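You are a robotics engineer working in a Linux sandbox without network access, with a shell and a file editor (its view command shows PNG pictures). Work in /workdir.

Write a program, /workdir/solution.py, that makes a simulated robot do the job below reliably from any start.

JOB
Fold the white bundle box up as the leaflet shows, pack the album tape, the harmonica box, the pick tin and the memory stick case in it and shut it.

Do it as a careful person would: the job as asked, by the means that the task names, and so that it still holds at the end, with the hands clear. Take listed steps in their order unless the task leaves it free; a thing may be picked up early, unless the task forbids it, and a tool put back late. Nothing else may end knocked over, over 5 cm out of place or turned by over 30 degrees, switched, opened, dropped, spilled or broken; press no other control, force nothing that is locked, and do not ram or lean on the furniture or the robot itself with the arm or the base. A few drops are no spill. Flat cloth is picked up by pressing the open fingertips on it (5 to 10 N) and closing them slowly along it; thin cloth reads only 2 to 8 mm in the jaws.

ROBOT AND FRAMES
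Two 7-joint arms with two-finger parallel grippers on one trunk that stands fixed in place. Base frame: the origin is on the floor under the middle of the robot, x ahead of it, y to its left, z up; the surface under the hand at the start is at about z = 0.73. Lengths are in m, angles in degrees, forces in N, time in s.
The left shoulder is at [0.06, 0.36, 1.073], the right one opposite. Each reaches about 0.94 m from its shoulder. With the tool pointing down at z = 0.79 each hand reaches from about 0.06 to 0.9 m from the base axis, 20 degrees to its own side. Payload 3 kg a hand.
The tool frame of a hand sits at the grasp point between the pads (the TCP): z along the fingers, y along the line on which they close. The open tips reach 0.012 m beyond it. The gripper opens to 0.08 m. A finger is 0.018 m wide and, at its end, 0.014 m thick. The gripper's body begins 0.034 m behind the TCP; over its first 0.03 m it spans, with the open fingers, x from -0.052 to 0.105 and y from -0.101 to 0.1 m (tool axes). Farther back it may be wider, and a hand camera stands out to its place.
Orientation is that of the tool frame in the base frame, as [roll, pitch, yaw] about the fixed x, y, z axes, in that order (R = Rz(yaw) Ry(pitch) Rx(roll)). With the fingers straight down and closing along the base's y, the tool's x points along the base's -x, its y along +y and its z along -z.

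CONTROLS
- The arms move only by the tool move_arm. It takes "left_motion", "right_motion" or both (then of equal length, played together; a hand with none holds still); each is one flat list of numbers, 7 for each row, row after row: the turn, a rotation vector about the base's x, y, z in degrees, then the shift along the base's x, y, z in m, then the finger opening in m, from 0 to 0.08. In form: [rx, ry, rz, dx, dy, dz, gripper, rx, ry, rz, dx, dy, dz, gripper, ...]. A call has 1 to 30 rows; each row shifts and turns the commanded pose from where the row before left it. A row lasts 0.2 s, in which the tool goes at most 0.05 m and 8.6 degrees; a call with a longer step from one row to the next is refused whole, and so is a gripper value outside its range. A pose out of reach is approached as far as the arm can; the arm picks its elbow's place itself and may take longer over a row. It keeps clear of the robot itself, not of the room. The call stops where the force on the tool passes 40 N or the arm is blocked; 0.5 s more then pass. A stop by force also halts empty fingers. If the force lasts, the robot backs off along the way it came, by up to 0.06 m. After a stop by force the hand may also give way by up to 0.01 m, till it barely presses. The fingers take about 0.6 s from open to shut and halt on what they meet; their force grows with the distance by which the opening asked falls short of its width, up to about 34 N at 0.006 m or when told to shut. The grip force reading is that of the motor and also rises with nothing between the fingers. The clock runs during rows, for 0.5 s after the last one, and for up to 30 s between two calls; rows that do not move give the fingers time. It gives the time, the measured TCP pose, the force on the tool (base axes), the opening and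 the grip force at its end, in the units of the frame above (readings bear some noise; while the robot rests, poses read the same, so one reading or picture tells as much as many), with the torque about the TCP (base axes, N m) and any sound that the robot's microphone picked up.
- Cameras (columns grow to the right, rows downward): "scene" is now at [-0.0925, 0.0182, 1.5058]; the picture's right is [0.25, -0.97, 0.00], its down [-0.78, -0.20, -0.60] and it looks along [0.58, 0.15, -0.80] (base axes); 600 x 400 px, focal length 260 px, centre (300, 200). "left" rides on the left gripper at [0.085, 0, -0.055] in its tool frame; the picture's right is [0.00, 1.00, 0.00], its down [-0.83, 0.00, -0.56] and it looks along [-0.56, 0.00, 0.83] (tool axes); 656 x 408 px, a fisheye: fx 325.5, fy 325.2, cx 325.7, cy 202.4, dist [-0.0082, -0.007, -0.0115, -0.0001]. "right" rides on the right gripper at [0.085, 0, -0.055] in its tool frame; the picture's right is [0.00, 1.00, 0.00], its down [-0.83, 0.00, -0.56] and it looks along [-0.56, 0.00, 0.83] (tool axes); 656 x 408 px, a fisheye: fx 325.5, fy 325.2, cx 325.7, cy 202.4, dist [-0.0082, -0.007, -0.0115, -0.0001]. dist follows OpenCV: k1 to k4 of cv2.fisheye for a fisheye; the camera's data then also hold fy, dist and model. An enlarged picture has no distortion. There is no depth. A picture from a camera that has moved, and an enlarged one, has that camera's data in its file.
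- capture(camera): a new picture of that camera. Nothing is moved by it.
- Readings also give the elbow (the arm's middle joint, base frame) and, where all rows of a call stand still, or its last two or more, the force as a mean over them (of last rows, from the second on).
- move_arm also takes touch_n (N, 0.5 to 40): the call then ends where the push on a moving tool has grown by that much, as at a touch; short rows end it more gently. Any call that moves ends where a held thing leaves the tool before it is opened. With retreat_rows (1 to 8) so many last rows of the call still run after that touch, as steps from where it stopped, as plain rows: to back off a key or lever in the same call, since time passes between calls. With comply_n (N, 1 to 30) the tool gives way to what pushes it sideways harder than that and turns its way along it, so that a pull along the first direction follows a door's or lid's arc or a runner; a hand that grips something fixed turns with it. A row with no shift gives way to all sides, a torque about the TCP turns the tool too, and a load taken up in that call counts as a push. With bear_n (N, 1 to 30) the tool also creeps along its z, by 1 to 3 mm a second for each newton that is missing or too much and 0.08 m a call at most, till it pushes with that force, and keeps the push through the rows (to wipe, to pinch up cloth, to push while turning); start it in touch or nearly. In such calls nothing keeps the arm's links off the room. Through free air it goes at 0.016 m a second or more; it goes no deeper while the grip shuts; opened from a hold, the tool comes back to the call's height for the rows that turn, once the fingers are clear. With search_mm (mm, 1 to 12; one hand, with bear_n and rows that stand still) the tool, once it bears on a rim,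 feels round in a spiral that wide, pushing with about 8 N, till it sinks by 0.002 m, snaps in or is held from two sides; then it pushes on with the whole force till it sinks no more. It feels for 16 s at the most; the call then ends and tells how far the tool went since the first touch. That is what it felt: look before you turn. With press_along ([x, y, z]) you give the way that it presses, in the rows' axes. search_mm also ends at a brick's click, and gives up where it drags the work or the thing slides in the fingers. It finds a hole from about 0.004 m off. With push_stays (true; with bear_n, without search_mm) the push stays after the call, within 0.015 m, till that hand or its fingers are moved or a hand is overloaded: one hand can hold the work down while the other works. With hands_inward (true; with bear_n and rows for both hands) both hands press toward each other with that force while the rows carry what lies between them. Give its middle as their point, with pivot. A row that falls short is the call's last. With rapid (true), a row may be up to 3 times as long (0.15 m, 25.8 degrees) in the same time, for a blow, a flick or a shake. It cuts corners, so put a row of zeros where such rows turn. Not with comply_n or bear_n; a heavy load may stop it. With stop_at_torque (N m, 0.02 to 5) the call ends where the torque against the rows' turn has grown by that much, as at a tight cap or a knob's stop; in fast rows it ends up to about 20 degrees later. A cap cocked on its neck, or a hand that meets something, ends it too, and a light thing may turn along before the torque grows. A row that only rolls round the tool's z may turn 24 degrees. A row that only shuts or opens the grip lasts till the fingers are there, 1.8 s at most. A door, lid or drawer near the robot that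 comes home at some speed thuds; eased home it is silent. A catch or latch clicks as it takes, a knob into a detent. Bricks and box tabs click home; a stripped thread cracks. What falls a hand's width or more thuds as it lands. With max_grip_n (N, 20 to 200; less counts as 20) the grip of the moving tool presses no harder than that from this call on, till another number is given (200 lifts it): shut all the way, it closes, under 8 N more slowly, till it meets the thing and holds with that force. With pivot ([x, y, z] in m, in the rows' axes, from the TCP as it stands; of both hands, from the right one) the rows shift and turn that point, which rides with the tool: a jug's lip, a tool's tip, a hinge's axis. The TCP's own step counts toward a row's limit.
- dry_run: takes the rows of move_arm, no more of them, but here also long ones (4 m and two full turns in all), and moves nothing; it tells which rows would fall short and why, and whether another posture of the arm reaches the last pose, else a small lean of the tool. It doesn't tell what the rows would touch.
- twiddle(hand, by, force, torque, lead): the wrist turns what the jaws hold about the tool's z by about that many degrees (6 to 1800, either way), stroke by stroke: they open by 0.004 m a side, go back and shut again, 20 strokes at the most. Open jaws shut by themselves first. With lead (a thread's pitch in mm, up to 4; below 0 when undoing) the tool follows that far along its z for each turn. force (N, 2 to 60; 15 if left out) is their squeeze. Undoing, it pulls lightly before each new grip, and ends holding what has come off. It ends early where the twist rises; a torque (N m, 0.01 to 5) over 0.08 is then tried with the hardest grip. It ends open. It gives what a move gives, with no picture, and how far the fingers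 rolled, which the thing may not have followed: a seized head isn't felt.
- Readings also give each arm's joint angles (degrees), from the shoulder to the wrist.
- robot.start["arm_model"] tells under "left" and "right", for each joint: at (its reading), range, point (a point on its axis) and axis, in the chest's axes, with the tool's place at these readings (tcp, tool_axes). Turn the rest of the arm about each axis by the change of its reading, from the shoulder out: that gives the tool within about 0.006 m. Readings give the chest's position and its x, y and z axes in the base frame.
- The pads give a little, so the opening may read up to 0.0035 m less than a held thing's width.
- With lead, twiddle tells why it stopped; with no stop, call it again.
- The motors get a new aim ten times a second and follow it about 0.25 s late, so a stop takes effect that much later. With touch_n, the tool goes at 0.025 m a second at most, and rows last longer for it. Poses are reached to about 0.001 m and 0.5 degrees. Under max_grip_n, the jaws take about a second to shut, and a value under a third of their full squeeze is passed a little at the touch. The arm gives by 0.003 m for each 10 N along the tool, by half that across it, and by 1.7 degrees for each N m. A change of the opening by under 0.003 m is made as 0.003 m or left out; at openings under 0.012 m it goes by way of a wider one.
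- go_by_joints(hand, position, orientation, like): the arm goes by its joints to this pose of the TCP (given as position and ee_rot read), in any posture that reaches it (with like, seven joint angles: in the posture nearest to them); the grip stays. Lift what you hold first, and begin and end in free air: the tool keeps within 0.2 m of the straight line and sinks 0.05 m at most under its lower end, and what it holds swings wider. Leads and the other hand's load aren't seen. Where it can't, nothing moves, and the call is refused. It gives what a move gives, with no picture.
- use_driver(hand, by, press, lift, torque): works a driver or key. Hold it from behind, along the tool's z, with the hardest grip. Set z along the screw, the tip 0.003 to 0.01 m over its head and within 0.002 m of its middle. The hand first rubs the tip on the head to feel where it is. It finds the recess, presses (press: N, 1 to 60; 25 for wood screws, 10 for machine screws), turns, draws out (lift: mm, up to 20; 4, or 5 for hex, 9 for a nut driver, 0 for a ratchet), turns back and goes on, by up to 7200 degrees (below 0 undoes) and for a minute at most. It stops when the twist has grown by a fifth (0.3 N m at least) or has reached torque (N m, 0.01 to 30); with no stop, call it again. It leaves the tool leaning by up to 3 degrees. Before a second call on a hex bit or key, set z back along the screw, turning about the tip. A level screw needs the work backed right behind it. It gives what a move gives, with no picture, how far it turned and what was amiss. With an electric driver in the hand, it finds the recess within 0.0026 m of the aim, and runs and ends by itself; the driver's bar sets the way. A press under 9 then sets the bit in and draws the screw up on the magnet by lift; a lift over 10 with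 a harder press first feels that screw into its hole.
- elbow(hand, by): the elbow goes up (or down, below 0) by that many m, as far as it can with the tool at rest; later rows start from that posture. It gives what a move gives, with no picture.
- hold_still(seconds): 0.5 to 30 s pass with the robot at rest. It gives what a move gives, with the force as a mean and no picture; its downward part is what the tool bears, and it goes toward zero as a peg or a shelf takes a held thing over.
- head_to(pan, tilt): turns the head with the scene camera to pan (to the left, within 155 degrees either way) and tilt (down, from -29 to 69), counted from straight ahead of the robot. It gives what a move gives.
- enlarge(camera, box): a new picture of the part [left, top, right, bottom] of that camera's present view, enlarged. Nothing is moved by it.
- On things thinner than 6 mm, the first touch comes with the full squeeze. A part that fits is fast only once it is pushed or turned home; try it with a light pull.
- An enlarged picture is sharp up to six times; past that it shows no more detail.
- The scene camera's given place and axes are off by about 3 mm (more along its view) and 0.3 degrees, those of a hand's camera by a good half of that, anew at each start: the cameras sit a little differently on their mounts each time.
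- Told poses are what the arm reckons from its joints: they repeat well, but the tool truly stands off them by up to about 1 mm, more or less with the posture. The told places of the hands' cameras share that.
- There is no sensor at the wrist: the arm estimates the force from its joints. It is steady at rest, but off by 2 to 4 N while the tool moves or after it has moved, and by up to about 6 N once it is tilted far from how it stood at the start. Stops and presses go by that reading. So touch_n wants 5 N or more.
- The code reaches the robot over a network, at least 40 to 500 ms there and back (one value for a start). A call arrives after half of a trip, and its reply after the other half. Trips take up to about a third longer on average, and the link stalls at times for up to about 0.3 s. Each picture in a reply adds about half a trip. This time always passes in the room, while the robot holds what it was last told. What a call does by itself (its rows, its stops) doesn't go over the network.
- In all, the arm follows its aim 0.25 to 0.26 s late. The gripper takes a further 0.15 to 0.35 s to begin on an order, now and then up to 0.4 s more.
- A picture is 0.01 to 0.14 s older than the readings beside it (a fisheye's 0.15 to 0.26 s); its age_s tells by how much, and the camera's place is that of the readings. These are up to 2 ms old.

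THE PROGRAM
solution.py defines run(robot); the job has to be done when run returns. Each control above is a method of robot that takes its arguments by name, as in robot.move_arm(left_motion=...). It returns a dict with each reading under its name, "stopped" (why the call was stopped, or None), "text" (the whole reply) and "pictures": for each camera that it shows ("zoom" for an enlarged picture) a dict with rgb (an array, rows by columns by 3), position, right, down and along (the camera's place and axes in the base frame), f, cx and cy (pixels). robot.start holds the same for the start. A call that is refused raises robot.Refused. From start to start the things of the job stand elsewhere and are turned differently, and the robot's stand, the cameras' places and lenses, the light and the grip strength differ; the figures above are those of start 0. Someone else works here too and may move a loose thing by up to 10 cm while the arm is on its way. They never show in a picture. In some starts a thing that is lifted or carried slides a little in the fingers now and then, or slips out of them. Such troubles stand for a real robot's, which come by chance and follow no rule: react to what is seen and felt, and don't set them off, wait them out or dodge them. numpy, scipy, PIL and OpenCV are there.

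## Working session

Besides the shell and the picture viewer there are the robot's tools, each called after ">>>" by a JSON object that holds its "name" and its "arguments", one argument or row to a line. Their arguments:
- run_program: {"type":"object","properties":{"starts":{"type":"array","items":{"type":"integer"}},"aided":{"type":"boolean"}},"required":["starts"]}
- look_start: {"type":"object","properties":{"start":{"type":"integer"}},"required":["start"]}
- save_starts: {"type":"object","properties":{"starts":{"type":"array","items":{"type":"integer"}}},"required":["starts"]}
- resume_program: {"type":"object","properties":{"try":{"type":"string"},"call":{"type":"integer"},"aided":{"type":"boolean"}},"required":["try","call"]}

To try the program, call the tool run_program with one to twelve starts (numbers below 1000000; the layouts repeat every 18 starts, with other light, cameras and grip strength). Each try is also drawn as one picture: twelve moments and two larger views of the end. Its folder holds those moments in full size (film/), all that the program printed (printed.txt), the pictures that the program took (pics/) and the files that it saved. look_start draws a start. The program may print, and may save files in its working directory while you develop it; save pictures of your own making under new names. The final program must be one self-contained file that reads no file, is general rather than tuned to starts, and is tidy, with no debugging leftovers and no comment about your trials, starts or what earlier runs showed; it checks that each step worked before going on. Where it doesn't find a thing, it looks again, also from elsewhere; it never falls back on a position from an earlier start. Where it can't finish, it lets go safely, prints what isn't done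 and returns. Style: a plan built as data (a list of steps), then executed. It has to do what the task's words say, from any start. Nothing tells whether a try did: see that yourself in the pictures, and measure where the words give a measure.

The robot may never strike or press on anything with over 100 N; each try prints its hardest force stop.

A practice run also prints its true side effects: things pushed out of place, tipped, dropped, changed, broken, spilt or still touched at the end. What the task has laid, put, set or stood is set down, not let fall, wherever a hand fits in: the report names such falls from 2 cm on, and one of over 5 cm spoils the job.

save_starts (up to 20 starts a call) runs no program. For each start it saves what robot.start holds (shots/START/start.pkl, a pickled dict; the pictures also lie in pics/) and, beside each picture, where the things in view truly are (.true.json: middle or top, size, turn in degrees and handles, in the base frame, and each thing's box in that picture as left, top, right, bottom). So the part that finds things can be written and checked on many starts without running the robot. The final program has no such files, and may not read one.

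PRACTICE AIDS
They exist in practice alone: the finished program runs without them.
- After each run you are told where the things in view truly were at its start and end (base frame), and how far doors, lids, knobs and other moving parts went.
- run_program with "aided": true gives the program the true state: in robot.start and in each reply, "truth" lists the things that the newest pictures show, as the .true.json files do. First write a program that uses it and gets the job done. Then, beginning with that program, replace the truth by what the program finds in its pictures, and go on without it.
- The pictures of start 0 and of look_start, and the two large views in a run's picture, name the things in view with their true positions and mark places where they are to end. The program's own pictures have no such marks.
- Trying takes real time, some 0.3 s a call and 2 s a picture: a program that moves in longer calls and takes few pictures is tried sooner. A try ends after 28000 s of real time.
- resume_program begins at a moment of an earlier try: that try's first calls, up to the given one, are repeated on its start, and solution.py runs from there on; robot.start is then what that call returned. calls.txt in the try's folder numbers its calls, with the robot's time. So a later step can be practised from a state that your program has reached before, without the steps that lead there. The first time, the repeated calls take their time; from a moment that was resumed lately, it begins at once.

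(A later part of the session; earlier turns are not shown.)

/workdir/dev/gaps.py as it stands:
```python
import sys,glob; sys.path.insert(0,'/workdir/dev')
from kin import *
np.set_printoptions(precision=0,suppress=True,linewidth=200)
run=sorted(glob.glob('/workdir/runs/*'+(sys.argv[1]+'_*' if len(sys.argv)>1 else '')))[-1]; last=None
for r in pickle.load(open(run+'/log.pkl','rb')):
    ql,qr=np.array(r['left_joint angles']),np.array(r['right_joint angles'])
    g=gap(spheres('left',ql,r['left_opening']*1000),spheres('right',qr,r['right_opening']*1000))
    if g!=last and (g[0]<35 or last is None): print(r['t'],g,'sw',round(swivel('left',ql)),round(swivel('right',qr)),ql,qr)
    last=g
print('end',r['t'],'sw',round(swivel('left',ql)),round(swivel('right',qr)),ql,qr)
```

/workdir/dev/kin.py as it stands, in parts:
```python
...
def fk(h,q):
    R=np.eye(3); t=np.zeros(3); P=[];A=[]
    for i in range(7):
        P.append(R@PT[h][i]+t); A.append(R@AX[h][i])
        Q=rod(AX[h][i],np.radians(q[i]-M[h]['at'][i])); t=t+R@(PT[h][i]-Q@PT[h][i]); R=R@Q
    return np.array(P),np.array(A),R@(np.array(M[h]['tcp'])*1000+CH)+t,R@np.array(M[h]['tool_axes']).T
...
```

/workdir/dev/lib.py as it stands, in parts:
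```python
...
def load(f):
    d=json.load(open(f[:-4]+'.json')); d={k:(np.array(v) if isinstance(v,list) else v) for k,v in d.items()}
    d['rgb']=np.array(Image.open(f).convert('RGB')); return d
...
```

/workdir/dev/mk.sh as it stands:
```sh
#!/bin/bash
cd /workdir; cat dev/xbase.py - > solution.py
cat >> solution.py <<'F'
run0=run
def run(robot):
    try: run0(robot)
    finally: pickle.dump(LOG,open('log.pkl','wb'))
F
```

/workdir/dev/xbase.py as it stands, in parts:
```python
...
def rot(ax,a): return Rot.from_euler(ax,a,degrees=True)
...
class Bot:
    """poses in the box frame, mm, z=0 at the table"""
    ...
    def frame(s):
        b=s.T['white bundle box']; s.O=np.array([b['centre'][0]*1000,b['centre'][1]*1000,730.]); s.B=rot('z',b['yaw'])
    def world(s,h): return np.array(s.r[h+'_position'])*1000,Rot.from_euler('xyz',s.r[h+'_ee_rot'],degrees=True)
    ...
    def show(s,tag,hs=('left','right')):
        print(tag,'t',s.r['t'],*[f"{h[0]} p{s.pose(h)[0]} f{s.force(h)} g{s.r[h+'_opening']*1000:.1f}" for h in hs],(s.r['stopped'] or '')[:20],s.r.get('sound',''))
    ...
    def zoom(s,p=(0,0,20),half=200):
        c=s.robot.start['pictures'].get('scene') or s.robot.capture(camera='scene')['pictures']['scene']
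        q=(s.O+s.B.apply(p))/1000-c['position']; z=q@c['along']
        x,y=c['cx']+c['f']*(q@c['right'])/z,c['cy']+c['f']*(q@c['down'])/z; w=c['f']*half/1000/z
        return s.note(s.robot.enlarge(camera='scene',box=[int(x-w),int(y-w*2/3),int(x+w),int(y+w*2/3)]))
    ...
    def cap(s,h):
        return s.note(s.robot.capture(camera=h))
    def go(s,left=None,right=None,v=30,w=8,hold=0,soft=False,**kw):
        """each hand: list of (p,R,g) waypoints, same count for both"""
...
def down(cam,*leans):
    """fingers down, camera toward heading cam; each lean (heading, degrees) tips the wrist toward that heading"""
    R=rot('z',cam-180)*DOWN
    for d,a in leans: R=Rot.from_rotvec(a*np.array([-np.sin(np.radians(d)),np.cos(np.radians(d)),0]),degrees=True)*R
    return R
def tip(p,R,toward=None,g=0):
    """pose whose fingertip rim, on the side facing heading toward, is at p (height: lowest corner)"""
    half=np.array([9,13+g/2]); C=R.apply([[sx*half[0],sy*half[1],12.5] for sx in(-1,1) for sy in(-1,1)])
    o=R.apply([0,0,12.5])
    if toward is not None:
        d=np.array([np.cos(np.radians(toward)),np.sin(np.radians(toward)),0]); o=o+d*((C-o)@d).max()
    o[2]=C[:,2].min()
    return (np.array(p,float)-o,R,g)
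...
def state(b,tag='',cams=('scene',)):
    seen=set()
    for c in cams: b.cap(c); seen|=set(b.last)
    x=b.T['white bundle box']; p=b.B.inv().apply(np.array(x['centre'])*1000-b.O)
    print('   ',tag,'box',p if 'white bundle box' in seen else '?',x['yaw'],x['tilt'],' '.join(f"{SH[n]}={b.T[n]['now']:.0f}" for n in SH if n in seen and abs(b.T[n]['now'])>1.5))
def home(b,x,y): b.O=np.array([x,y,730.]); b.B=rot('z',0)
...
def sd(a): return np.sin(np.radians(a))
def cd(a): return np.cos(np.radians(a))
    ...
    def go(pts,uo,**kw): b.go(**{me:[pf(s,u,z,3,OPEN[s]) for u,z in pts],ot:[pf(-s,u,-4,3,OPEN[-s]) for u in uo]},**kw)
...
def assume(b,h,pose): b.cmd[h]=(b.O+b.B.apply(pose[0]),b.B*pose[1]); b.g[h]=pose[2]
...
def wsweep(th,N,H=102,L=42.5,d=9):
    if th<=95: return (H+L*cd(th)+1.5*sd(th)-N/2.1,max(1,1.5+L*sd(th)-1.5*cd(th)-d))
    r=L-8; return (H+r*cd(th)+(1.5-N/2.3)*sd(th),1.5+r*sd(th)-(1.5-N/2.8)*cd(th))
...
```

>>> {"name": "resume_program", "arguments": {
  "try": "065_start13",
  "call": 189,
  "aided": true
}}

```text
start 13: the program ran to its end; ended at 353 s after 56 calls; force stops 0; side effects: none; picture: runs/066_start13/film.png
truly, at the start (base frame, m): white bundle box middle [0.508, 0.153, 0.731], turned 32.0 degrees; album tape middle [0.606, -0.227, 0.773], turned -92.0 degrees; white bundle box inside top [0.507, 0.154, 0.733], turned 32.0 degrees; harmonica box middle [0.516, -0.224, 0.751], turned -92.0 degrees; pick tin middle [0.432, -0.172, 0.748], turned -92.0 degrees; memory stick case middle [0.43, -0.267, 0.747], turned -92.0 degrees; white bundle box right side middle [0.621, 0.222, 0.731], turned to 0.0 degrees (shut 90.0, open 0.0); white bundle box right back ear middle [0.562, 0.317, 0.731], turned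 to 0.0 degrees (shut 90.0, open 0.0); box leaflet middle [0.804, 0.138, 0.863], turned -90.0 degrees; white bundle box right front ear middle [0.68, 0.127, 0.731], turned to -0.0 degrees (shut 90.0, open 0.0); white bundle box back wall middle [0.449, 0.249, 0.731], turned to -0.0 degrees (shut 90.0, open 0.0); white bundle box front wall middle [0.567, 0.057, 0.731], turned to -0.0 degrees (shut 90.0, open 0.0); white bundle box wall top middle [0.582, 0.033, 0.731], turned to -0.0 degrees (shut 90.0, open 0.0); white bundle box right lid wing middle [0.495, 0.406, 0.731], turned to 0.0 degrees (shut 90.0, open 0.0); bundle goods board middle [0.511, -0.224, 0.742], turned -92.0 degrees; white bundle box inner wall middle [0.597, 0.009, 0.731], turned to -0.0 degrees (shut 90.0, open 0.0)
truly, at the end (base frame, m): white bundle box middle [0.558, 0.216, 0.732], turned 34.0 degrees; white bundle box right lid wing middle [0.518, 0.457, 0.751], turned to 92.3 degrees (shut 90.0, open 0.0); white bundle box left lid wing middle [0.348, 0.343, 0.751], turned to 86.8 degrees (shut 90.0, open 0.0); white bundle box lid middle [0.436, 0.398, 0.731], turned to 0.0 degrees (shut 90.0, open 0.0); white bundle box right back ear middle [0.576, 0.33, 0.757], turned to 86.0 degrees (shut 90.0, open 0.0); white bundle box left back ear middle [0.446, 0.243, 0.757], turned to 85.7 degrees (shut 90.0, open 0.0); white bundle box lid flap middle [0.379, 0.483, 0.732], turned to 0.2 degrees (shut 90.0, open 0.0); white bundle box back wall middle [0.495, 0.309, 0.732], turned to -0.0 degrees (shut 90.0, open 0.0); white bundle box right side middle [0.647, 0.275, 0.757], turned to 89.1 degrees (shut 90.0, open 0.0); white bundle box left side middle [0.47, 0.156, 0.757], turned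 to 89.6 degrees (shut 90.0, open 0.0); white bundle box inner wall middle [0.603, 0.149, 0.758], turned to 95.7 degrees (shut 90.0, open 0.0); white bundle box wall top middle [0.605, 0.146, 0.783], turned to 83.4 degrees (shut 90.0, open 0.0); white bundle box front wall middle [0.606, 0.144, 0.757], turned to 89.5 degrees (shut 90.0, open 0.0); box leaflet middle [0.804, 0.138, 0.863], turned -90.0 degrees
truly, parts that move: white bundle box right side turns from 90 (shut) to 0 (open) degrees: 0 at the start, 0 to 89.2 on the way, 89.1 at the end; white bundle box right back ear turns from 90 (shut) to 0 (open) degrees: 0 at the start, 0 to 86.2 on the way, 86 at the end; white bundle box right front ear turns from 90 (shut) to 0 (open) degrees: -0 at the start, -0 to 89.6 on the way, 89.6 at the end; white bundle box back wall turns from 90 (shut) to 0 (open) degrees: -0 at the start, -0.2 to -0 on the way, -0 at the end; white bundle box front wall turns from 90 (shut) to 0 (open) degrees: -0 at the start, -0 to 89.6 on the way, 89.5 at the end; white bundle box wall top turns from 90 (shut) to 0 (open) degrees: -0 at the start, -0 to 84.2 on the way, 83.4 at the end; white bundle box right lid wing turns from 90 (shut) to 0 (open) degrees: 0 at the start, 0 to 160.4 on the way, 92.3 at the end; white bundle box inner wall turns from 90 (shut) to 0 (open) degrees: -0 at the start, -0 to 96.4 on the way, 95.7 at the end
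86.9   12.4] f[-4.  -1.1 11.4] g80.0  
     box [ 3.  -0.9  2. ] 34.0 0 ls=90 rs=89 lbe=86 rbe=86 iw=96 rw=11
    rel box [-2.  -1.1  1. ] 35.0 0 ls=90 rs=89 lbe=86 rbe=86 iw=96 rw=11
edges 144.0 143.2 t 312.8 l p[111.1 234.9  14.7] f[10.8  1.6 -0.2] g80.0 r p[-121.8  210.    13. ] f[-10.1  -0.7   4.4] g47.4  
clamp t 314.5 l p[111.2 234.9  14.1] f[12.7  1.7 15.1] g80.0 r p[-121.1  210.1   12.8] f[-17.1  -2.6   6.4] g48.1  
135.6,7.5 t 316.4 l p[111.2 234.9  14. ] f[12.9  1.7 15.2] g80.0 r p[-120.8  210.4   17.8] f[-17.1  -2.7   0.2] g48.3  
     box [ 1.1 -2.   2. ] 35.0 0 ls=90 rs=89 lbe=86 rbe=86 iw=96 lw=7 rw=10
133.7,12.5 t 318.3 l p[111.4 234.9  14. ] f[13.   1.6 15. ] g80.0 r p[-119.7  210.5   22.6] f[-18.   -1.3  -0.8] g48.3  
     box [ 1.1 -2.   2. ] 35.0 0 ls=90 rs=89 lbe=86 rbe=86 iw=96 lw=13 rw=10
131.7,17.5 t 320.2 l p[111.8 235.1  13.8] f[15.4  3.2 16.9] g80.0 r p[-116.6  211.1   30.2] f[-17.6  -2.2   2.3] g48.3  
     box [ 1.1 -2.   2. ] 35.0 0 ls=90 rs=89 lbe=86 rbe=86 iw=96 lw=24 rw=10
129.2,21.7 t 322.1 l p[110.9 235.   13.8] f[10.2  3.  18.2] g80.0 r p[-107.3  210.1   36.2] f[-1.5 -0.5  1.3] g46.2  
     box [-1.1 -1.6  2. ] 35.0 0 ls=90 rs=89 lbe=86 rbe=86 iw=96 lw=8 rw=10
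    rel box [ 0.2 -1.4  2. ] 34.0 0 ls=90 rs=89 lbe=86 rbe=86 iw=96 lw=8 rw=10
     box [ 0.2 -1.4  2. ] 34.0 0 ls=90 rs=89 lbe=86 rbe=86 lw=8 rw=10
sw t 334.6 l p[153.7 234.8  17.8] f[ 7.9 -0.1 -0.6] g30.4 r p[-153.   235.1   15.3] f[-6.4 -0.7  0.5] g30.1  
     box [0. 0. 1.] 34.0 0 ls=90 rs=89 lbe=86 rbe=86 lw=9 rw=12
sw t 337.3 l p[146.9 235.5  36.1] f[12.7  2.   1.5] g30.4 r p[-146.6  236.2   31. ] f[-11.8   0.    1. ] g30.1  
     box [0.6 0.8 2. ] 34.0 0 ls=90 rs=89 lbe=86 rbe=86 wt=83 iw=96 lw=31 rw=39
sw t 340.5 l p[113.8 234.2  49.5] f[ 7.6  1.4 -1.5] g30.1 r p[-113.   235.4   48.9] f[-4.7 -0.1  1.7] g30.1  
     box [ 2.2 -0.3  1. ] 34.0 0 ls=90 rs=89 lbe=86 rbe=86 wt=83 iw=96 lw=87 rw=92
sw t 343.5 l p[ 94.1 234.3  29.6] f[3.  0.7 5.4] g30.4 r p[-92.2 234.8  30.3] f[-1.7  0.   6.4] g30.1  
     box [ 2.2 -0.3  2. ] 34.0 0 ls=90 rs=89 lbe=86 rbe=86 wt=83 iw=96 lw=136 rw=144
sw t 348.5 l p[ 93.5 234.6  20.8] f[0.8 0.7 5.1] g30.4 r p[-91.2 234.7  23. ] f[ 1.1 -1.2  7.5] g30.1  
     box [ 2.2 -0.3  2. ] 34.0 0 ls=90 rs=89 lbe=86 rbe=86 wt=83 iw=96 lw=151 rw=160
sw t 352.0 l p[141.  235.3  73.8] f[ 1.   0.6 -0.8] g30.4 r p[-140.3  234.7   72.9] f[-0.7 -1.  -1.1] g30.1  
     box [ 2.2 -0.3  2. ] 34.0 0 ls=90 rs=89 lbe=86 rbe=86 fw=90 wt=83 iw=96 lw=87 rw=92
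```

```bash
cd /workdir; tail -4 runs/066_start13/calls.txt | paste -sd' '; cat >> dev/xbase.py <<'F'
def sidegrip(z=40,g=0,tilt=0,v=-25):
    Q=rot('x',tilt); o=np.array([0,-88,0]); return (o+Q.apply(np.array([-106.5,v,z])-o),Q*down(270,(270,12)),g)
def fl(v,z,lean,g,dep,u=-40):
    R=down(180,(90,lean)); return (np.array([u,v,z])-R.apply([0,g/2,12.5-dep]),R,g)
def xl(v,z,lean,dep,u=-20,g=20):
    R=down(90,(90,lean)); return (np.array([u,v,z])-R.apply([-9.5,0,12.5-dep]),R,g)
F
dev/mk.sh <<'F'
def run(robot):
    b=Bot(robot); home(b,558,216.5); b.B=rot('z',34.3); b.g={'left':30,'right':30}
    b.go(right=[(np.array([-150,200,130]),None,30),sidegrip(130,30),sidegrip(40,30)],left=[(np.array([140,300,130]),None,30),fl(373,130,35,80,21),fl(373,26,35,80,21)])
    b.go(right=[sidegrip(40,0)],hold=2); b.show('grip'); print(b.r['left_joint angles'],b.r['right_joint angles'])
    b.go(right=[sidegrip(40,0,6)],w=1.5,hold=1); b.show('tilt'); state(b,'',('left','right'))
    b.go(left=[fl(343.5,26,35,80,21)],v=10)
    b.go(right=[sidegrip(40,0,0),sidegrip(36,0)],w=1.5,v=2,hold=1); b.show('down'); state(b,'',('left',))
    for th,zh,lean,g in((0,26,35,36),(20,18,32,20),(45,9,26,10),(70,1,20,3)):
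        b.go(left=[fl(300+43*cd(th),zh+43*sd(th),lean,g,21)],v=5,w=4,hold=1); b.show(f'{th}'); state(b,'',('left',))
    rim=lambda th,r,lean,g,N=0: fl(300.5+r*cd(th)+(1.5-N)*sd(th),1.5+r*sd(th)-(1.5-N)*cd(th),lean,g,0)
    for w in((90,21,8,30,2),(110,21,4,50,2),(135,21,3,50,2),(160,22,3,50,3)):
        b.go(left=[rim(*w)],v=4,w=4,hold=1); b.show(f'{w}'); state(b,'',('left',))
    b.go(left=[fl(276,-1,3,50,0)],v=3,hold=25); b.show('pressed'); state(b,'',('left',))
    b.go(left=[rim(150,25,3,50),rim(120,30,3,50),rim(90,40,3,50),fl(310,90,3,50,0)],v=8); state(b,'rel',('left',))
    b.zoom((0,250,20),220)
F
```

```text
242 352.0 s move_arm 243 352.2 s capture 244 352.5 s capture 245 352.9 s enlarge
```

>>> {"name": "resume_program", "arguments": {
  "try": "066_start13",
  "call": 244,
  "aided": true
}}

```text
start 13: the program ran to its end; ended at 389 s after 29 calls; force stops 1, the hardest at 40 N; side effects: bundle lid is still touched; bundle flap is still touched; bundle left side is still touched; picture: runs/067_start13/film.png
truly, at the start (base frame, m): white bundle box middle [0.508, 0.153, 0.731], turned 32.0 degrees; album tape middle [0.606, -0.227, 0.773], turned -92.0 degrees; white bundle box inside top [0.507, 0.154, 0.733], turned 32.0 degrees; harmonica box middle [0.516, -0.224, 0.751], turned -92.0 degrees; pick tin middle [0.432, -0.172, 0.748], turned -92.0 degrees; memory stick case middle [0.43, -0.267, 0.747], turned -92.0 degrees; white bundle box right side middle [0.621, 0.222, 0.731], turned to 0.0 degrees (shut 90.0, open 0.0); white bundle box right back ear middle [0.562, 0.317, 0.731], turned to 0.0 degrees (shut 90.0, open 0.0); box leaflet middle [0.804, 0.138, 0.863], turned -90.0 degrees; white bundle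 box right front ear middle [0.68, 0.127, 0.731], turned to -0.0 degrees (shut 90.0, open 0.0); white bundle box back wall middle [0.449, 0.249, 0.731], turned to -0.0 degrees (shut 90.0, open 0.0); white bundle box front wall middle [0.567, 0.057, 0.731], turned to -0.0 degrees (shut 90.0, open 0.0); white bundle box wall top middle [0.582, 0.033, 0.731], turned to -0.0 degrees (shut 90.0, open 0.0); white bundle box right lid wing middle [0.495, 0.406, 0.731], turned to 0.0 degrees (shut 90.0, open 0.0); bundle goods board middle [0.511, -0.224, 0.742], turned -92.0 degrees; white bundle box inner wall middle [0.597, 0.009, 0.731], turned to -0.0 degrees (shut 90.0, open 0.0)
truly, at the end (base frame, m): white bundle box middle [0.569, 0.205, 0.732], turned 33.0 degrees; album tape middle [0.606, -0.227, 0.773], turned -92.0 degrees; white bundle box inside top [0.568, 0.206, 0.733], turned 33.0 degrees; harmonica box middle [0.516, -0.224, 0.751], turned -92.0 degrees; pick tin middle [0.432, -0.172, 0.748], turned -92.0 degrees; memory stick case middle [0.43, -0.267, 0.747], turned -92.0 degrees; white bundle box left side middle [0.48, 0.146, 0.758], turned to 90.1 degrees (shut 90.0, open 0.0); white bundle box lid flap middle [0.399, 0.463, 0.76], turned to 61.0 degrees (shut 90.0, open 0.0); white bundle box lid middle [0.449, 0.388, 0.736], turned to 3.2 degrees (shut 90.0, open 0.0); white bundle box left lid wing middle [0.361, 0.333, 0.756], turned to 86.8 degrees (shut 90.0, open 0.0); white bundle box left back ear middle [0.457, 0.233, 0.757], turned to 85.7 degrees (shut 90.0, open 0.0); white bundle box inner wall middle [0.613, 0.138, 0.759], turned to 95.7 degrees (shut 90.0, open 0.0); white bundle box wall top middle [0.615, 0.135, 0.784], turned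 to 83.4 degrees (shut 90.0, open 0.0); white bundle box front wall middle [0.617, 0.132, 0.758], turned to 89.5 degrees (shut 90.0, open 0.0); white bundle box right lid wing middle [0.532, 0.445, 0.756], turned to 92.2 degrees (shut 90.0, open 0.0); white bundle box back wall middle [0.508, 0.299, 0.731], turned to 0.3 degrees (shut 90.0, open 0.0)
truly, parts that move: white bundle box right side turns from 90 (shut) to 0 (open) degrees: 0 at the start, 0 to 89.2 on the way, 89.1 at the end; white bundle box right back ear turns from 90 (shut) to 0 (open) degrees: 0 at the start, 0 to 86.1 on the way, 86 at the end; white bundle box right front ear turns from 90 (shut) to 0 (open) degrees: -0 at the start, -0 to 89.6 on the way, 89.6 at the end; white bundle box back wall turns from 90 (shut) to 0 (open) degrees: -0 at the start, -1.8 to 2.7 on the way, 0.3 at the end; white bundle box front wall turns from 90 (shut) to 0 (open) degrees: -0 at the start, -0 to 89.5 on the way, 89.5 at the end; white bundle box wall top turns from 90 (shut) to 0 (open) degrees: -0 at the start, -0 to 83.4 on the way, 83.4 at the end; white bundle box right lid wing turns from 90 (shut) to 0 (open) degrees: 0 at the start, 0 to 160.4 on the way, 92.2 at the end; white bundle box inner wall turns from 90 (shut) to 0 (open) degrees: -0 at the start, -0 to 95.7 on the way, 95.7 at the end
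2, -68.9]
tilt t 361.3 l p[-40.5 335.7  41.4] f[3.4 0.4 1.7] g80.0 r p[-105.7  -29.5   46.6] f[ 0.4 -0.8  0.6] g2.5  
     box [ 1.1 -0.2 10. ] 34.0 5 ls=90 lbe=86 fw=90 wt=83 iw=96 bw=-2 lw=87 rw=92
down t 365.4 l p[-40.8 306.3  41.5] f[3.7 2.6 1.6] g80.0 r p[-105.2  -25.8   40.1] f[-2.6 -2.4  7.7] g2.5  
     box [ 1.9 -0.7  1. ] 34.0 0 ls=90 lbe=86 fw=90 wt=83 iw=96 bw=3 lid=3 lw=87 rw=92
0 t 367.7 l p[-40.9 324.1  29. ] f[4.2 0.1 1.1] g36.3 r p[-104.8  -25.9   40.1] f[-1.9 -2.4  8.8] g2.5  
     box [2.5 0.1 1. ] 34.0 0 ls=90 lbe=86 fw=90 wt=83 iw=96 bw=3 lid=3 lw=87 rw=92
  (left the tool, row 1 )
20 t 370.9 l p[-39.7 328.1  31. ] f[3.7 3.4 1. ] g19.1 r p[-105.   -26.1   40. ] f[-0.9 -2.8  9.4] g2.5  
     box [ 2.8 -1.3  1. ] 34.0 0 ls=90 lbe=86 fw=90 wt=83 iw=96 bw=2 lid=4 lw=87 rw=92 flap=10
45 t 372.6 l p[-39.6 323.1  34.7] f[3.7 3.2 2.2] g10.1 r p[-105.2  -25.8   40. ] f[-1.  -2.1  7.6] g2.5  
     box [ 1.9 -0.7  1. ] 34.0 0 ls=89 lbe=86 fw=90 wt=83 iw=96 lid=4 lw=87 rw=92 flap=37
  (left the tool, row 3 )
  (left the tool, row 1 )
70 t 377.4 l p[-39.9 311.3  34.1] f[2.7 4.8 1.1] g3.5 r p[-105.5  -24.8   40. ] f[-3.7 -3.4  8.4] g2.5  
     box [2.5 0.1 1. ] 34.0 0 ls=90 lbe=86 fw=90 wt=83 iw=96 lw=87 rw=92 flap=66
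(90, 21, 8, 30, 2) t 379.9 l p[-39.7 288.7  37. ] f[3.8 8.8 1.9] g30.8 r p[-104.8  -25.6   40. ] f[-2.9 -5.1  7.6] g2.5  
     box [ 2.8 -1.3  1. ] 34.0 0 ls=90 lbe=86 fw=90 wt=83 iw=96 bw=2 lid=7 lw=87 rw=92 flap=51
(110, 21, 4, 50, 2) t 382.2 l p[-39.2 274.3  36. ] f[ 3.9 18.7  1.2] g48.5 r p[-104.9  -30.3   40.1] f[ -3.6 -14.6   7.8] g2.5  
     box [ 3.  -6.3  1. ] 34.0 0 ls=90 lbe=86 fw=90 wt=83 iw=96 lid=9 lw=87 rw=92 flap=56
(135, 21, 3, 50, 2) t 384.6 l p[-39.1 267.9  30.5] f[ 5.1 23.4  2.9] g53.6 r p[-104.6  -34.1   39.8] f[ -4.5 -22.1   9.9] g2.5  
     box [ 2.9 -9.9  1. ] 34.0 0 ls=90 lbe=86 fw=90 wt=83 iw=96 lid=7 lw=87 rw=92 flap=64
(160, 22, 3, 50, 3) t 386.4 l p[-38.6 264.7  23. ] f[ 6.2 29.8  3. ] g54.7 r p[-104.6  -37.1   40.2] f[ -5.6 -27.3  10.2] g2.5  
     box [  2.1 -12.9   2. ] 34.0 0 ls=90 lbe=86 fw=90 wt=83 iw=96 lid=5 lw=87 rw=92 flap=68
STOP stopped in row 5 (left hand): the force on the tool passed its limit at 40 N (the readings
stop t 388.4 l p[-36.2 262.2  19.9] f[ 2.5  2.3 -0.5] g64.9 r p[-104.5  -38.5   40.9] f[ 0.5 -1.4 -0.8] g2.5 stopped in row 5 (le 
  ANG stop [0.569, 0.205, 0.732] 33.0 0 {'ls': 90.1, 'lf': 62.6, 'ld': 3.1, 'llw': 86.8, 'lbe': 85.7, 'iw': 95.7, 'wt': 83.4, 'fw': 89.5, 'rlw': 92.2}
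```

```bash
cd /workdir; grep -E ' 37[5-9]\.' runs/067_start13/calls.txt | paste -sd' '; dev/mk.sh <<'F'
def run(robot):
    b=Bot(robot); home(b,558,216.5); b.B=rot('z',34.3); b.g={'left':3,'right':0}; assume(b,'right',sidegrip(36,0))
    b.cmd['right']=b.world('right'); b.cmd['right'][0][2]-=3.5
    b.go(left=[fl(322,42,20,40,21),fl(335,75,20,40,21),fl(345,110,10,30,21)],v=15); state(b,'rel',('left',))
    X=lambda v,z,t=4: tip((-40,v,z),down(90,(90,t)),270,30)
    b.go(left=[X(355,90),X(355,15),X(340,15)]); print(b.r['left_joint angles'])
    def sw(P,**kw): b.go(left=[X(*p) for p in P],**kw); b.show('sw'); state(b,'',('left',))
    W=lambda th,N: wsweep(th,2*N,300.5,43)
    sw([W(th,N) for th,N in((40,9),(55,7))],v=4)
    sw([W(th,N) for th,N in((70,6),(90,5),(105,5))],v=5)
    sw([W(th,N) for th,N in((120,4),(140,3),(160,2))],v=5)
    sw([(265,0)],v=3,hold=25)
    sw([(266,15),(278,32),(300,45),(325,45),(325,10,20)],v=10)
    b.zoom((0,250,20),220)
    b.go(right=[sidegrip(40,0,8)],w=1.5,hold=1); b.show('tilt'); state(b,'',('left','right'))
    b.go(left=[xl(320,52,25,30),xl(297,52,25,30)],v=10)
    b.go(right=[sidegrip(40,0,0),sidegrip(35,0)],w=1.5,v=2,hold=1); b.show('down'); state(b,'',('left',))
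    for A in((20,35,50),(65,80),(90,),(100,)):
        b.go(left=[xl(86.5+215*cd(a),1.5+215*sd(a),25,25) for a in A],v=12,hold=1); b.show(f'{A}'); state(b,'',('left','right'))
    b.zoom((0,80,120),300)
    b.go(left=[xl(86.5+215*cd(a),1.5+215*sd(a),25,25) for a in(80,60,45)]+[xl(300,160,25,25)],v=15); state(b,'rel',('left','right'))
    b.zoom((0,80,120),300)
F
```

```text
261 376.3 s move_arm 262 377.4 s move_arm 263 377.6 s capture 264 379.9 s move_arm
```

>>> {"name": "resume_program", "arguments": {
  "try": "067_start13",
  "call": 263,
  "aided": true
}}

```text
start 13: the program ran to its end; ended at 392 s after 9 calls; force stops 1, the hardest at 42 N; side effects: bundle left side is still touched; bundle flap is still touched; picture: runs/068_start13/film.png
truly, at the start (base frame, m): white bundle box middle [0.508, 0.153, 0.731], turned 32.0 degrees; album tape middle [0.606, -0.227, 0.773], turned -92.0 degrees; white bundle box inside top [0.507, 0.154, 0.733], turned 32.0 degrees; harmonica box middle [0.516, -0.224, 0.751], turned -92.0 degrees; pick tin middle [0.432, -0.172, 0.748], turned -92.0 degrees; memory stick case middle [0.43, -0.267, 0.747], turned -92.0 degrees; white bundle box right side middle [0.621, 0.222, 0.731], turned to 0.0 degrees (shut 90.0, open 0.0); white bundle box right back ear middle [0.562, 0.317, 0.731], turned to 0.0 degrees (shut 90.0, open 0.0); box leaflet middle [0.804, 0.138, 0.863], turned -90.0 degrees; white bundle box right front ear middle [0.68, 0.127, 0.731], turned to -0.0 degrees (shut 90.0, open 0.0); white bundle box back wall middle [0.449, 0.249, 0.731], turned to -0.0 degrees (shut 90.0, open 0.0); white bundle box front wall middle [0.567, 0.057, 0.731], turned to -0.0 degrees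 (shut 90.0, open 0.0); white bundle box wall top middle [0.582, 0.033, 0.731], turned to -0.0 degrees (shut 90.0, open 0.0); white bundle box right lid wing middle [0.495, 0.406, 0.731], turned to 0.0 degrees (shut 90.0, open 0.0); bundle goods board middle [0.511, -0.224, 0.742], turned -92.0 degrees; white bundle box inner wall middle [0.597, 0.009, 0.731], turned to -0.0 degrees (shut 90.0, open 0.0)
truly, at the end (base frame, m): white bundle box middle [0.569, 0.205, 0.732], turned 34.0 degrees; album tape middle [0.606, -0.227, 0.773], turned -92.0 degrees; white bundle box inside top [0.568, 0.206, 0.733], turned 34.0 degrees; harmonica box middle [0.516, -0.224, 0.751], turned -92.0 degrees; pick tin middle [0.432, -0.172, 0.748], turned -92.0 degrees; memory stick case middle [0.43, -0.267, 0.747], turned -92.0 degrees; white bundle box left side middle [0.481, 0.145, 0.758], turned to 90.3 degrees (shut 90.0, open 0.0); white bundle box lid flap middle [0.402, 0.453, 0.779], turned to 80.3 degrees (shut 90.0, open 0.0); white bundle box lid middle [0.447, 0.386, 0.746], turned to 6.2 degrees (shut 90.0, open 0.0); white bundle box left lid wing middle [0.362, 0.328, 0.766], turned to 86.8 degrees (shut 90.0, open 0.0); white bundle box left back ear middle [0.457, 0.232, 0.757], turned to 85.7 degrees (shut 90.0, open 0.0); white bundle box inner wall middle [0.614, 0.139, 0.759], turned to 95.7 degrees (shut 90.0, open 0.0); white bundle box wall top middle [0.616, 0.135, 0.784], turned to 83.4 degrees (shut 90.0, open 0.0); white bundle box front wall middle [0.618, 0.133, 0.758], turned to 89.5 degrees (shut 90.0, open 0.0); white bundle box right lid wing middle [0.531, 0.442, 0.766], turned to 92.2 degrees (shut 90.0, open 0.0); white bundle box back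 wall middle [0.507, 0.298, 0.733], turned to 2.6 degrees (shut 90.0, open 0.0)
truly, parts that move: white bundle box right side turns from 90 (shut) to 0 (open) degrees: 0 at the start, 0 to 89.1 on the way, 89 at the end; white bundle box right back ear turns from 90 (shut) to 0 (open) degrees: 0 at the start, 0 to 86 on the way, 86 at the end; white bundle box right front ear turns from 90 (shut) to 0 (open) degrees: -0 at the start, -0 to 89.6 on the way, 89.6 at the end; white bundle box back wall turns from 90 (shut) to 0 (open) degrees: -0 at the start, -1.8 to 2.7 on the way, 2.6 at the end; white bundle box front wall turns from 90 (shut) to 0 (open) degrees: -0 at the start, -0 to 89.5 on the way, 89.5 at the end; white bundle box wall top turns from 90 (shut) to 0 (open) degrees: -0 at the start, -0 to 83.4 on the way, 83.4 at the end; white bundle box right lid wing turns from 90 (shut) to 0 (open) degrees: 0 at the start, 0 to 92.3 on the way, 92.2 at the end; white bundle box inner wall turns from 90 (shut) to 0 (open) degrees: -0 at the start, -0 to 95.7 on the way, 95.7 at the end
    rel box [2.2 1.5 1. ] 35.0 0 ls=90 rs=89 rfe=90 lbe=86 rbe=86 fw=90 wt=83 iw=96 lw=87 rw=92 flap=35
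[-44.8, 17.4, 25.2, 168.8, 32.7, -6.6, -108.9]
sw t 386.6 l p[-39.2 329.4  40. ] f[ 2.   4.6 -0.8] g30.6 r p[-105.2  -25.2   39.9] f[-2.1 -3.4  6.3] g2.5  
     box [1.7 0.7 1. ] 34.0 0 ls=90 rs=89 lbe=86 rbe=86 fw=90 wt=83 iw=96 lw=87 rw=92 flap=63
sw t 389.3 l p[-38.9 302.1  48.2] f[ 5.8 18.6  4.4] g30.4 r p[-104.8  -30.5   40. ] f[ -4.1 -13.9   8. ] g2.5  
     box [ 2.2 -5.7  1. ] 34.0 0 ls=90 rs=89 lbe=86 rbe=86 fw=90 wt=83 iw=96 lid=11 lw=87 rw=92 flap=78
STOP stopped in row 6 (left hand): the force on the tool passed its limit at 42 N (the readings
stop t 391.5 l p[-37.8 294.2  39. ] f[ 4.   3.8 -0.4] g30.4 r p[-104.2  -40.1   40.4] f[-0.5 -2.   0.5] g2.5 stopped in row 6 (le 
  ANG stop [0.569, 0.205, 0.732] 34.0 0 {'ls': 90.3, 'lf': 80.3, 'ld': 6.2, 'llw': 86.8, 'lbe': 85.7, 'iw': 95.7, 'wt': 83.4, 'fw': 89.5, 'rlw': 92.2, 'bw': 2.6}
```

```bash
cd /workdir; cat >> dev/xbase.py <<'F'
def fl(v,z,lean,g,dep,u=-30):
    R=down(180,(90,lean)); return (np.array([u,v,z])-R.apply([0,g/2,12.5-dep]),R,g)
def ol(v,z,lean,dep=0,u=-30):
    """outer face of the closed left hand, on the side toward the front"""
    R=down(180,(90,lean)); return (np.array([u,v,z])-R.apply([0,-13-dep*.17,12.5-dep]),R,0)
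def slide2(b,x,y,yaw):
    O0=b.O.copy(); y0=b.B.as_euler('xyz',degrees=True)[2]; b.O=np.array([x,y,730.]); b.B=rot('z',yaw); P=[]
    for k in np.linspace(0,1,5)[1:]:
        Q=rot('z',(y0-yaw)*(1-k)); p,R,g=sidegrip(40.5); P.append((b.B.inv().apply(O0-b.O)*(1-k)+Q.apply(p),Q*R,g))
    b.go(right=P,v=10,w=3,hold=1); state(b,'slid',('right',))
F
dev/mk.sh <<'F'
def run(robot):
    b=Bot(robot); home(b,558,216.5); b.B=rot('z',34.3); b.g={'left':30,'right':30}
    b.go(right=[(np.array([-150,200,130]),None,30),sidegrip(130,30),sidegrip(40,30)],left=[(np.array([140,300,130]),None,30),(np.array([140,330,150]),None,80)])
    b.go(right=[sidegrip(40,0)],hold=2); slide2(b,500,40,5); b.frame()
    D=16
    b.go(left=[fl(373,130,35,80,D),fl(373,22,35,80,D)]); print(b.r['left_joint angles'],b.r['right_joint angles'])
    b.go(right=[sidegrip(40,0,6)],w=1.5,hold=1); b.show('tilt'); state(b,'',('left','right'))
    b.go(left=[fl(343,22,35,80,D)],v=10)
    b.go(right=[sidegrip(40,0,0),sidegrip(36,0)],w=1.5,v=2,hold=1); b.show('down'); state(b,'',('left',))
    E=lambda th,zh,lean,g: fl(300+43*cd(th),zh+43*sd(th),lean,g,D)
    b.go(left=[E(*w) for w in((0,22,35,30),(20,16,32,16),(45,8,26,8),(70,1,20,0))],v=5,w=4,hold=1); b.show('70'); state(b,'',('left',))
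    b.go(left=[E(*w) for w in((90,1,0,0),(113,1,-23,0))],v=5,w=4,hold=1); b.show('113'); state(b,'',('left',))
    def rim(th,r,g,N=0):
        v,z=300.5+r*cd(th)+(1.5-N)*sd(th),1.5+r*sd(th)-(1.5-N)*cd(th)
        return fl(v,z,-np.degrees(np.arcsin(max(0,z-5)/g)),g,0)
    for w in((113,27,55,2),(135,28,55,4),(160,29,55,4)):
        b.go(left=[rim(*w)],v=4,w=4,hold=1); b.show(f'{w}'); state(b,'',('left',))
    b.go(left=[fl(271,0,3,55,0)],v=3,hold=25); b.show('pressed'); state(b,'',('left',))
    b.go(left=[fl(273,17,0,55,0),fl(286,34,0,60,0),fl(300,50,0,60,0),fl(320,80,10,40,0)],v=8); state(b,'rel',('left',))
    b.zoom((0,250,20),220)
    b.go(left=[ol(335,70,38,22),ol(335,48,38,22)],right=[sidegrip(36,0),sidegrip(40,0,8)],w=2,hold=1); b.show('tilt'); state(b,'',('left','right'))
    b.go(left=[ol(298,45,38,22)],v=10)
    b.go(right=[sidegrip(40,0,0),sidegrip(35,0)],w=1.5,v=2,hold=1); b.show('down'); state(b,'',('left',))
    for A in((20,35,50),(65,80),(90,),(100,)):
        b.go(left=[ol(86.5+215*cd(a),1.5+215*sd(a),38,22) for a in A],v=12,hold=1); b.show(f'{A}'); state(b,'',('left','right'))
    b.zoom((0,80,120),300)
    b.go(left=[ol(86.5+215*cd(a),1.5+215*sd(a),38,22) for a in(80,60,45)]+[ol(300,160,38,22)],v=15); state(b,'rel',('left','right'))
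    b.zoom((0,80,120),300)
F
```

```text
(no output)
```

>>> {"name": "resume_program", "arguments": {
  "try": "066_start13",
  "call": 244,
  "aided": true
}}

```text
start 13: the program ran to its end; ended at 356 s after 2 calls; force stops 1, the hardest at 40 N; side effects: none; picture: runs/069_start13/film.png
truly, at the start (base frame, m): white bundle box middle [0.508, 0.153, 0.731], turned 32.0 degrees; album tape middle [0.606, -0.227, 0.773], turned -92.0 degrees; white bundle box inside top [0.507, 0.154, 0.733], turned 32.0 degrees; harmonica box middle [0.516, -0.224, 0.751], turned -92.0 degrees; pick tin middle [0.432, -0.172, 0.748], turned -92.0 degrees; memory stick case middle [0.43, -0.267, 0.747], turned -92.0 degrees; white bundle box right side middle [0.621, 0.222, 0.731], turned to 0.0 degrees (shut 90.0, open 0.0); white bundle box right back ear middle [0.562, 0.317, 0.731], turned to 0.0 degrees (shut 90.0, open 0.0); box leaflet middle [0.804, 0.138, 0.863], turned -90.0 degrees; white bundle box right front ear middle [0.68, 0.127, 0.731], turned to -0.0 degrees (shut 90.0, open 0.0); white bundle box back wall middle [0.449, 0.249, 0.731], turned to -0.0 degrees (shut 90.0, open 0.0); white bundle box front wall middle [0.567, 0.057, 0.731], turned to -0.0 degrees (shut 90.0, open 0.0); white bundle box wall top middle [0.582, 0.033, 0.731], turned to -0.0 degrees (shut 90.0, open 0.0); white bundle box right lid wing middle [0.495, 0.406, 0.731], turned to 0.0 degrees (shut 90.0, open 0.0); bundle goods board middle [0.511, -0.224, 0.742], turned -92.0 degrees; white bundle box inner wall middle [0.597, 0.009, 0.731], turned to -0.0 degrees (shut 90.0, open 0.0)
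truly, at the end (base frame, m): white bundle box middle [0.558, 0.216, 0.732], turned 34.0 degrees; album tape middle [0.606, -0.227, 0.773], turned -92.0 degrees; white bundle box inside top [0.557, 0.217, 0.733], turned 34.0 degrees; harmonica box middle [0.516, -0.224, 0.751], turned -92.0 degrees; pick tin middle [0.432, -0.172, 0.748], turned -92.0 degrees; memory stick case middle [0.43, -0.267, 0.747], turned -92.0 degrees; white bundle box left back ear middle [0.446, 0.243, 0.757], turned to 85.7 degrees (shut 90.0, open 0.0); white bundle box right lid wing middle [0.518, 0.457, 0.751], turned to 92.3 degrees (shut 90.0, open 0.0); white bundle box left side middle [0.47, 0.156, 0.757], turned to 89.6 degrees (shut 90.0, open 0.0); white bundle box left lid wing middle [0.348, 0.343, 0.751], turned to 86.8 degrees (shut 90.0, open 0.0); white bundle box back wall middle [0.495, 0.309, 0.732], turned to -0.0 degrees (shut 90.0, open 0.0); white bundle box lid flap middle [0.379, 0.483, 0.732], turned to 0.2 degrees (shut 90.0, open 0.0); white bundle box lid middle [0.436, 0.398, 0.731], turned to 0.0 degrees (shut 90.0, open 0.0); white bundle box left front ear middle [0.54, 0.103, 0.757], turned to 89.6 degrees (shut 90.0, open 0.0); white bundle box right back ear middle [0.576, 0.33, 0.757], turned to 86.0 degrees (shut 90.0, open 0.0); white bundle box wall top middle [0.605, 0.146, 0.783], turned to 83.4 degrees (shut 90.0, open 0.0)
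truly, parts that move: white bundle box right side turns from 90 (shut) to 0 (open) degrees: 0 at the start, 0 to 89.1 on the way, 89.1 at the end; white bundle box right back ear turns from 90 (shut) to 0 (open) degrees: 0 at the start, 0 to 86 on the way, 86 at the end; white bundle box right front ear turns from 90 (shut) to 0 (open) degrees: -0 at the start, -0 to -0 on the way, -0 at the end; white bundle box back wall turns from 90 (shut) to 0 (open) degrees: -0 at the start, -0 to -0 on the way, -0 at the end; white bundle box front wall turns from 90 (shut) to 0 (open) degrees: -0 at the start, -0 to 89.5 on the way, 89.5 at the end; white bundle box wall top turns from 90 (shut) to 0 (open) degrees: -0 at the start, -0 to 83.4 on the way, 83.4 at the end; white bundle box right lid wing turns from 90 (shut) to 0 (open) degrees: 0 at the start, 0 to 92.3 on the way, 92.3 at the end; white bundle box inner wall turns from 90 (shut) to 0 (open) degrees: -0 at the start, -0 to 95.7 on the way, 95.7 at the end
STOP stopped in row 10 (left hand): the force on the tool passed its limit at 40 N (the reading
stop t 355.2 l p[135.9 300.  132.5] f[ 2.6 -0.6 -0.5] g59.1 r p[-131.3  106.   131.1] f[-0.2 -1.9  0.4] g30.1 stopped in row 10 (l 
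  ANG stop [0.558, 0.216, 0.732] 34.0 0 {'lbe': 85.7, 'rlw': 92.3, 'ls': 89.6, 'llw': 86.8, 'rbe': 86.0, 'wt': 83.4, 'iw': 95.7, 'fw': 89.5}
```

```bash
cd /workdir; python3 dev/gaps.py 069; python3 dev/gaps.py 067 | head -5; cat runs/069_start13/printed.txt; python3 - <<'F'
import pickle,sys
sys.path.insert(0,'dev')
from kin import *
np.set_printoptions(precision=0,suppress=True)
for r in pickle.load(open('runs/069_start13/log.pkl','rb')):
    for h in('left','right'):
        P,A,p,R=fk(h,r[h+'_joint angles']); print(r['t'],h,r[h+'_joint angles'],'elbow',P[3],'wrist',P[5],'tcp',p)
F
```

```text
352.5 (98, 'fore', 'l7') sw 0 -5 [-14.  22.  -1. 134.   4.  28.  16.] [ 65.  51.   7.  82. -12.  44.  44.]
end 355.2 sw -1 -10 [-18.  11.  -4. 139.   0.  34.  11.] [ 44.  36.  17. 103. -13.  36.  -2.]
352.5 (98, 'fore', 'l7') sw 0 -5 [-14.  22.  -1. 134.   4.  28.  16.] [ 65.  51.   7.  82. -12.  44.  44.]
end 388.4 sw 2 -22 [ -3.  21.   6. 157.  79.   1. -42.] [ 18.  48.  29. 104. -18.  32. -69.]
STOP stopped in row 10 (left hand): the force on the tool passed its limit at 40 N (the reading
stop t 355.2 l p[135.9 300.  132.5] f[ 2.6 -0.6 -0.5] g59.1 r p[-131.3  106.   131.1] f[-0.2 -1.9  0.4] g30.1 stopped in row 10 (l 
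  ANG stop [0.558, 0.216, 0.732] 34.0 0 {'lbe': 85.7, 'rlw': 92.3, 'ls': 89.6, 'llw': 86.8, 'rbe': 86.0, 'wt': 83.4, 'iw': 95.7, 'fw': 89.5}
352.5 left [-14.4, 22.1, -0.7, 134.2, 3.5, 27.9, 15.8] elbow [ 249.  410. 1335.] wrist [ 471.  471. 1016.] tcp [541. 489. 804.]
352.5 right [65.1, 51.4, 7.0, 81.9, -11.5, 43.8, 43.6] elbow [ 176.  -85. 1206.] wrist [ 276.  237. 1005.] tcp [308. 332. 804.]
355.2 left [-18.2, 11.1, -4.0, 139.1, 0.4, 34.1, 11.0] elbow [ 193.  410. 1367.] wrist [ 434.  512. 1075.] tcp [501. 542. 862.]
355.2 right [44.4, 35.9, 17.4, 103.4, -12.7, 35.9, -2.3] elbow [ 221. -168. 1283.] wrist [ 352.  125. 1056.] tcp [389. 231. 861.]
```

View /workdir/runs/069_start13/film.png

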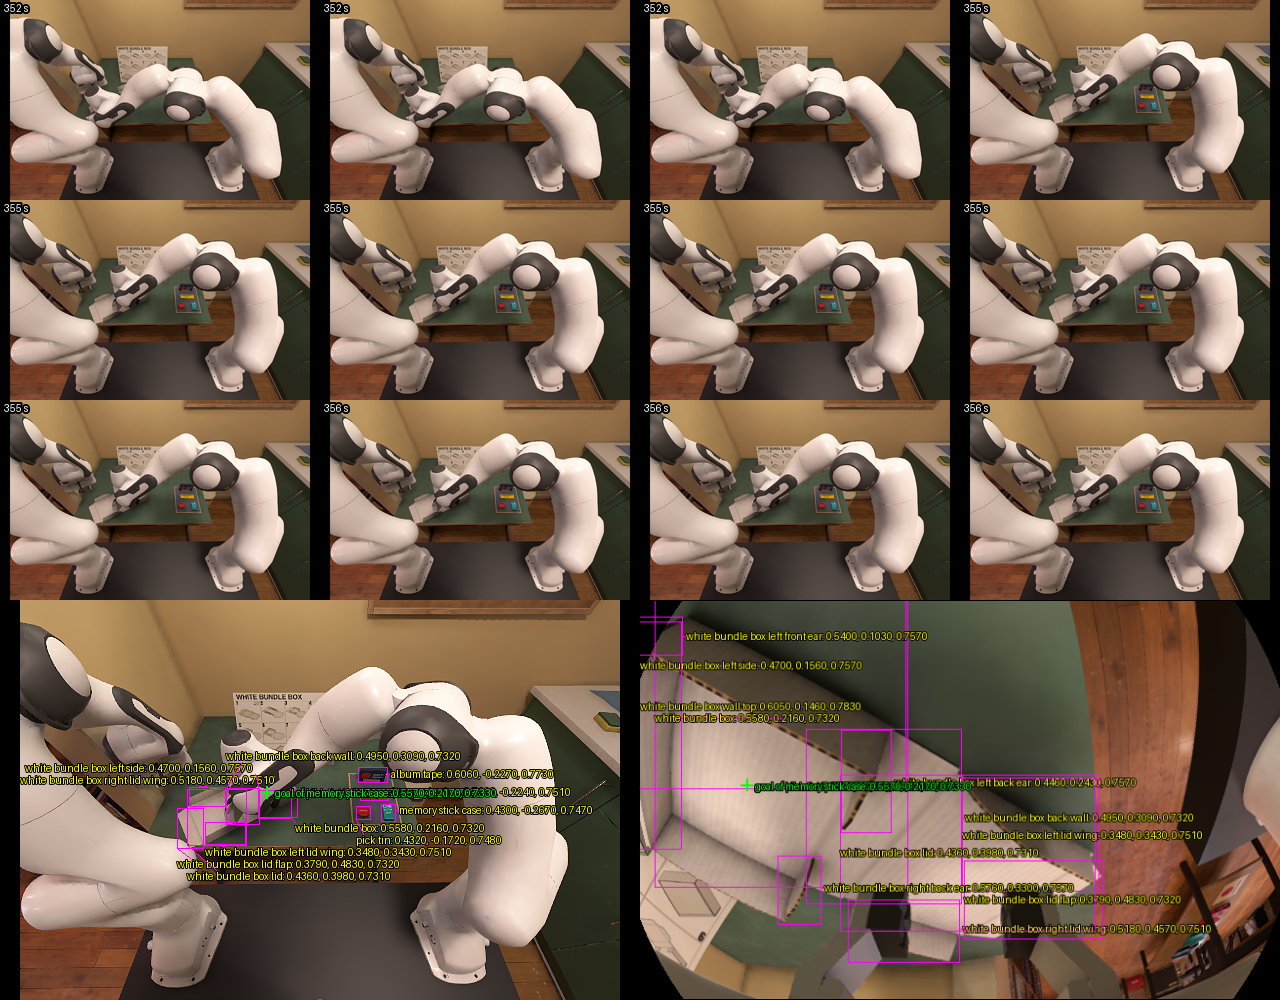

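```bash
cd /workdir; dev/mk.sh <<'F'
def run(robot):
    b=Bot(robot)
    b.go(left=[(np.array([450,150,330]),None,None)])
    for p,t in((55,35),(95,30),(-55,35)): robot.head_to(pan=p,tilt=t); b.cap('scene')
    b.go(left=[(np.array([450,300,400]),down(180,(270,60),(0,-10)),None)]); b.cap('left')
F
```

```text
(no output)
```

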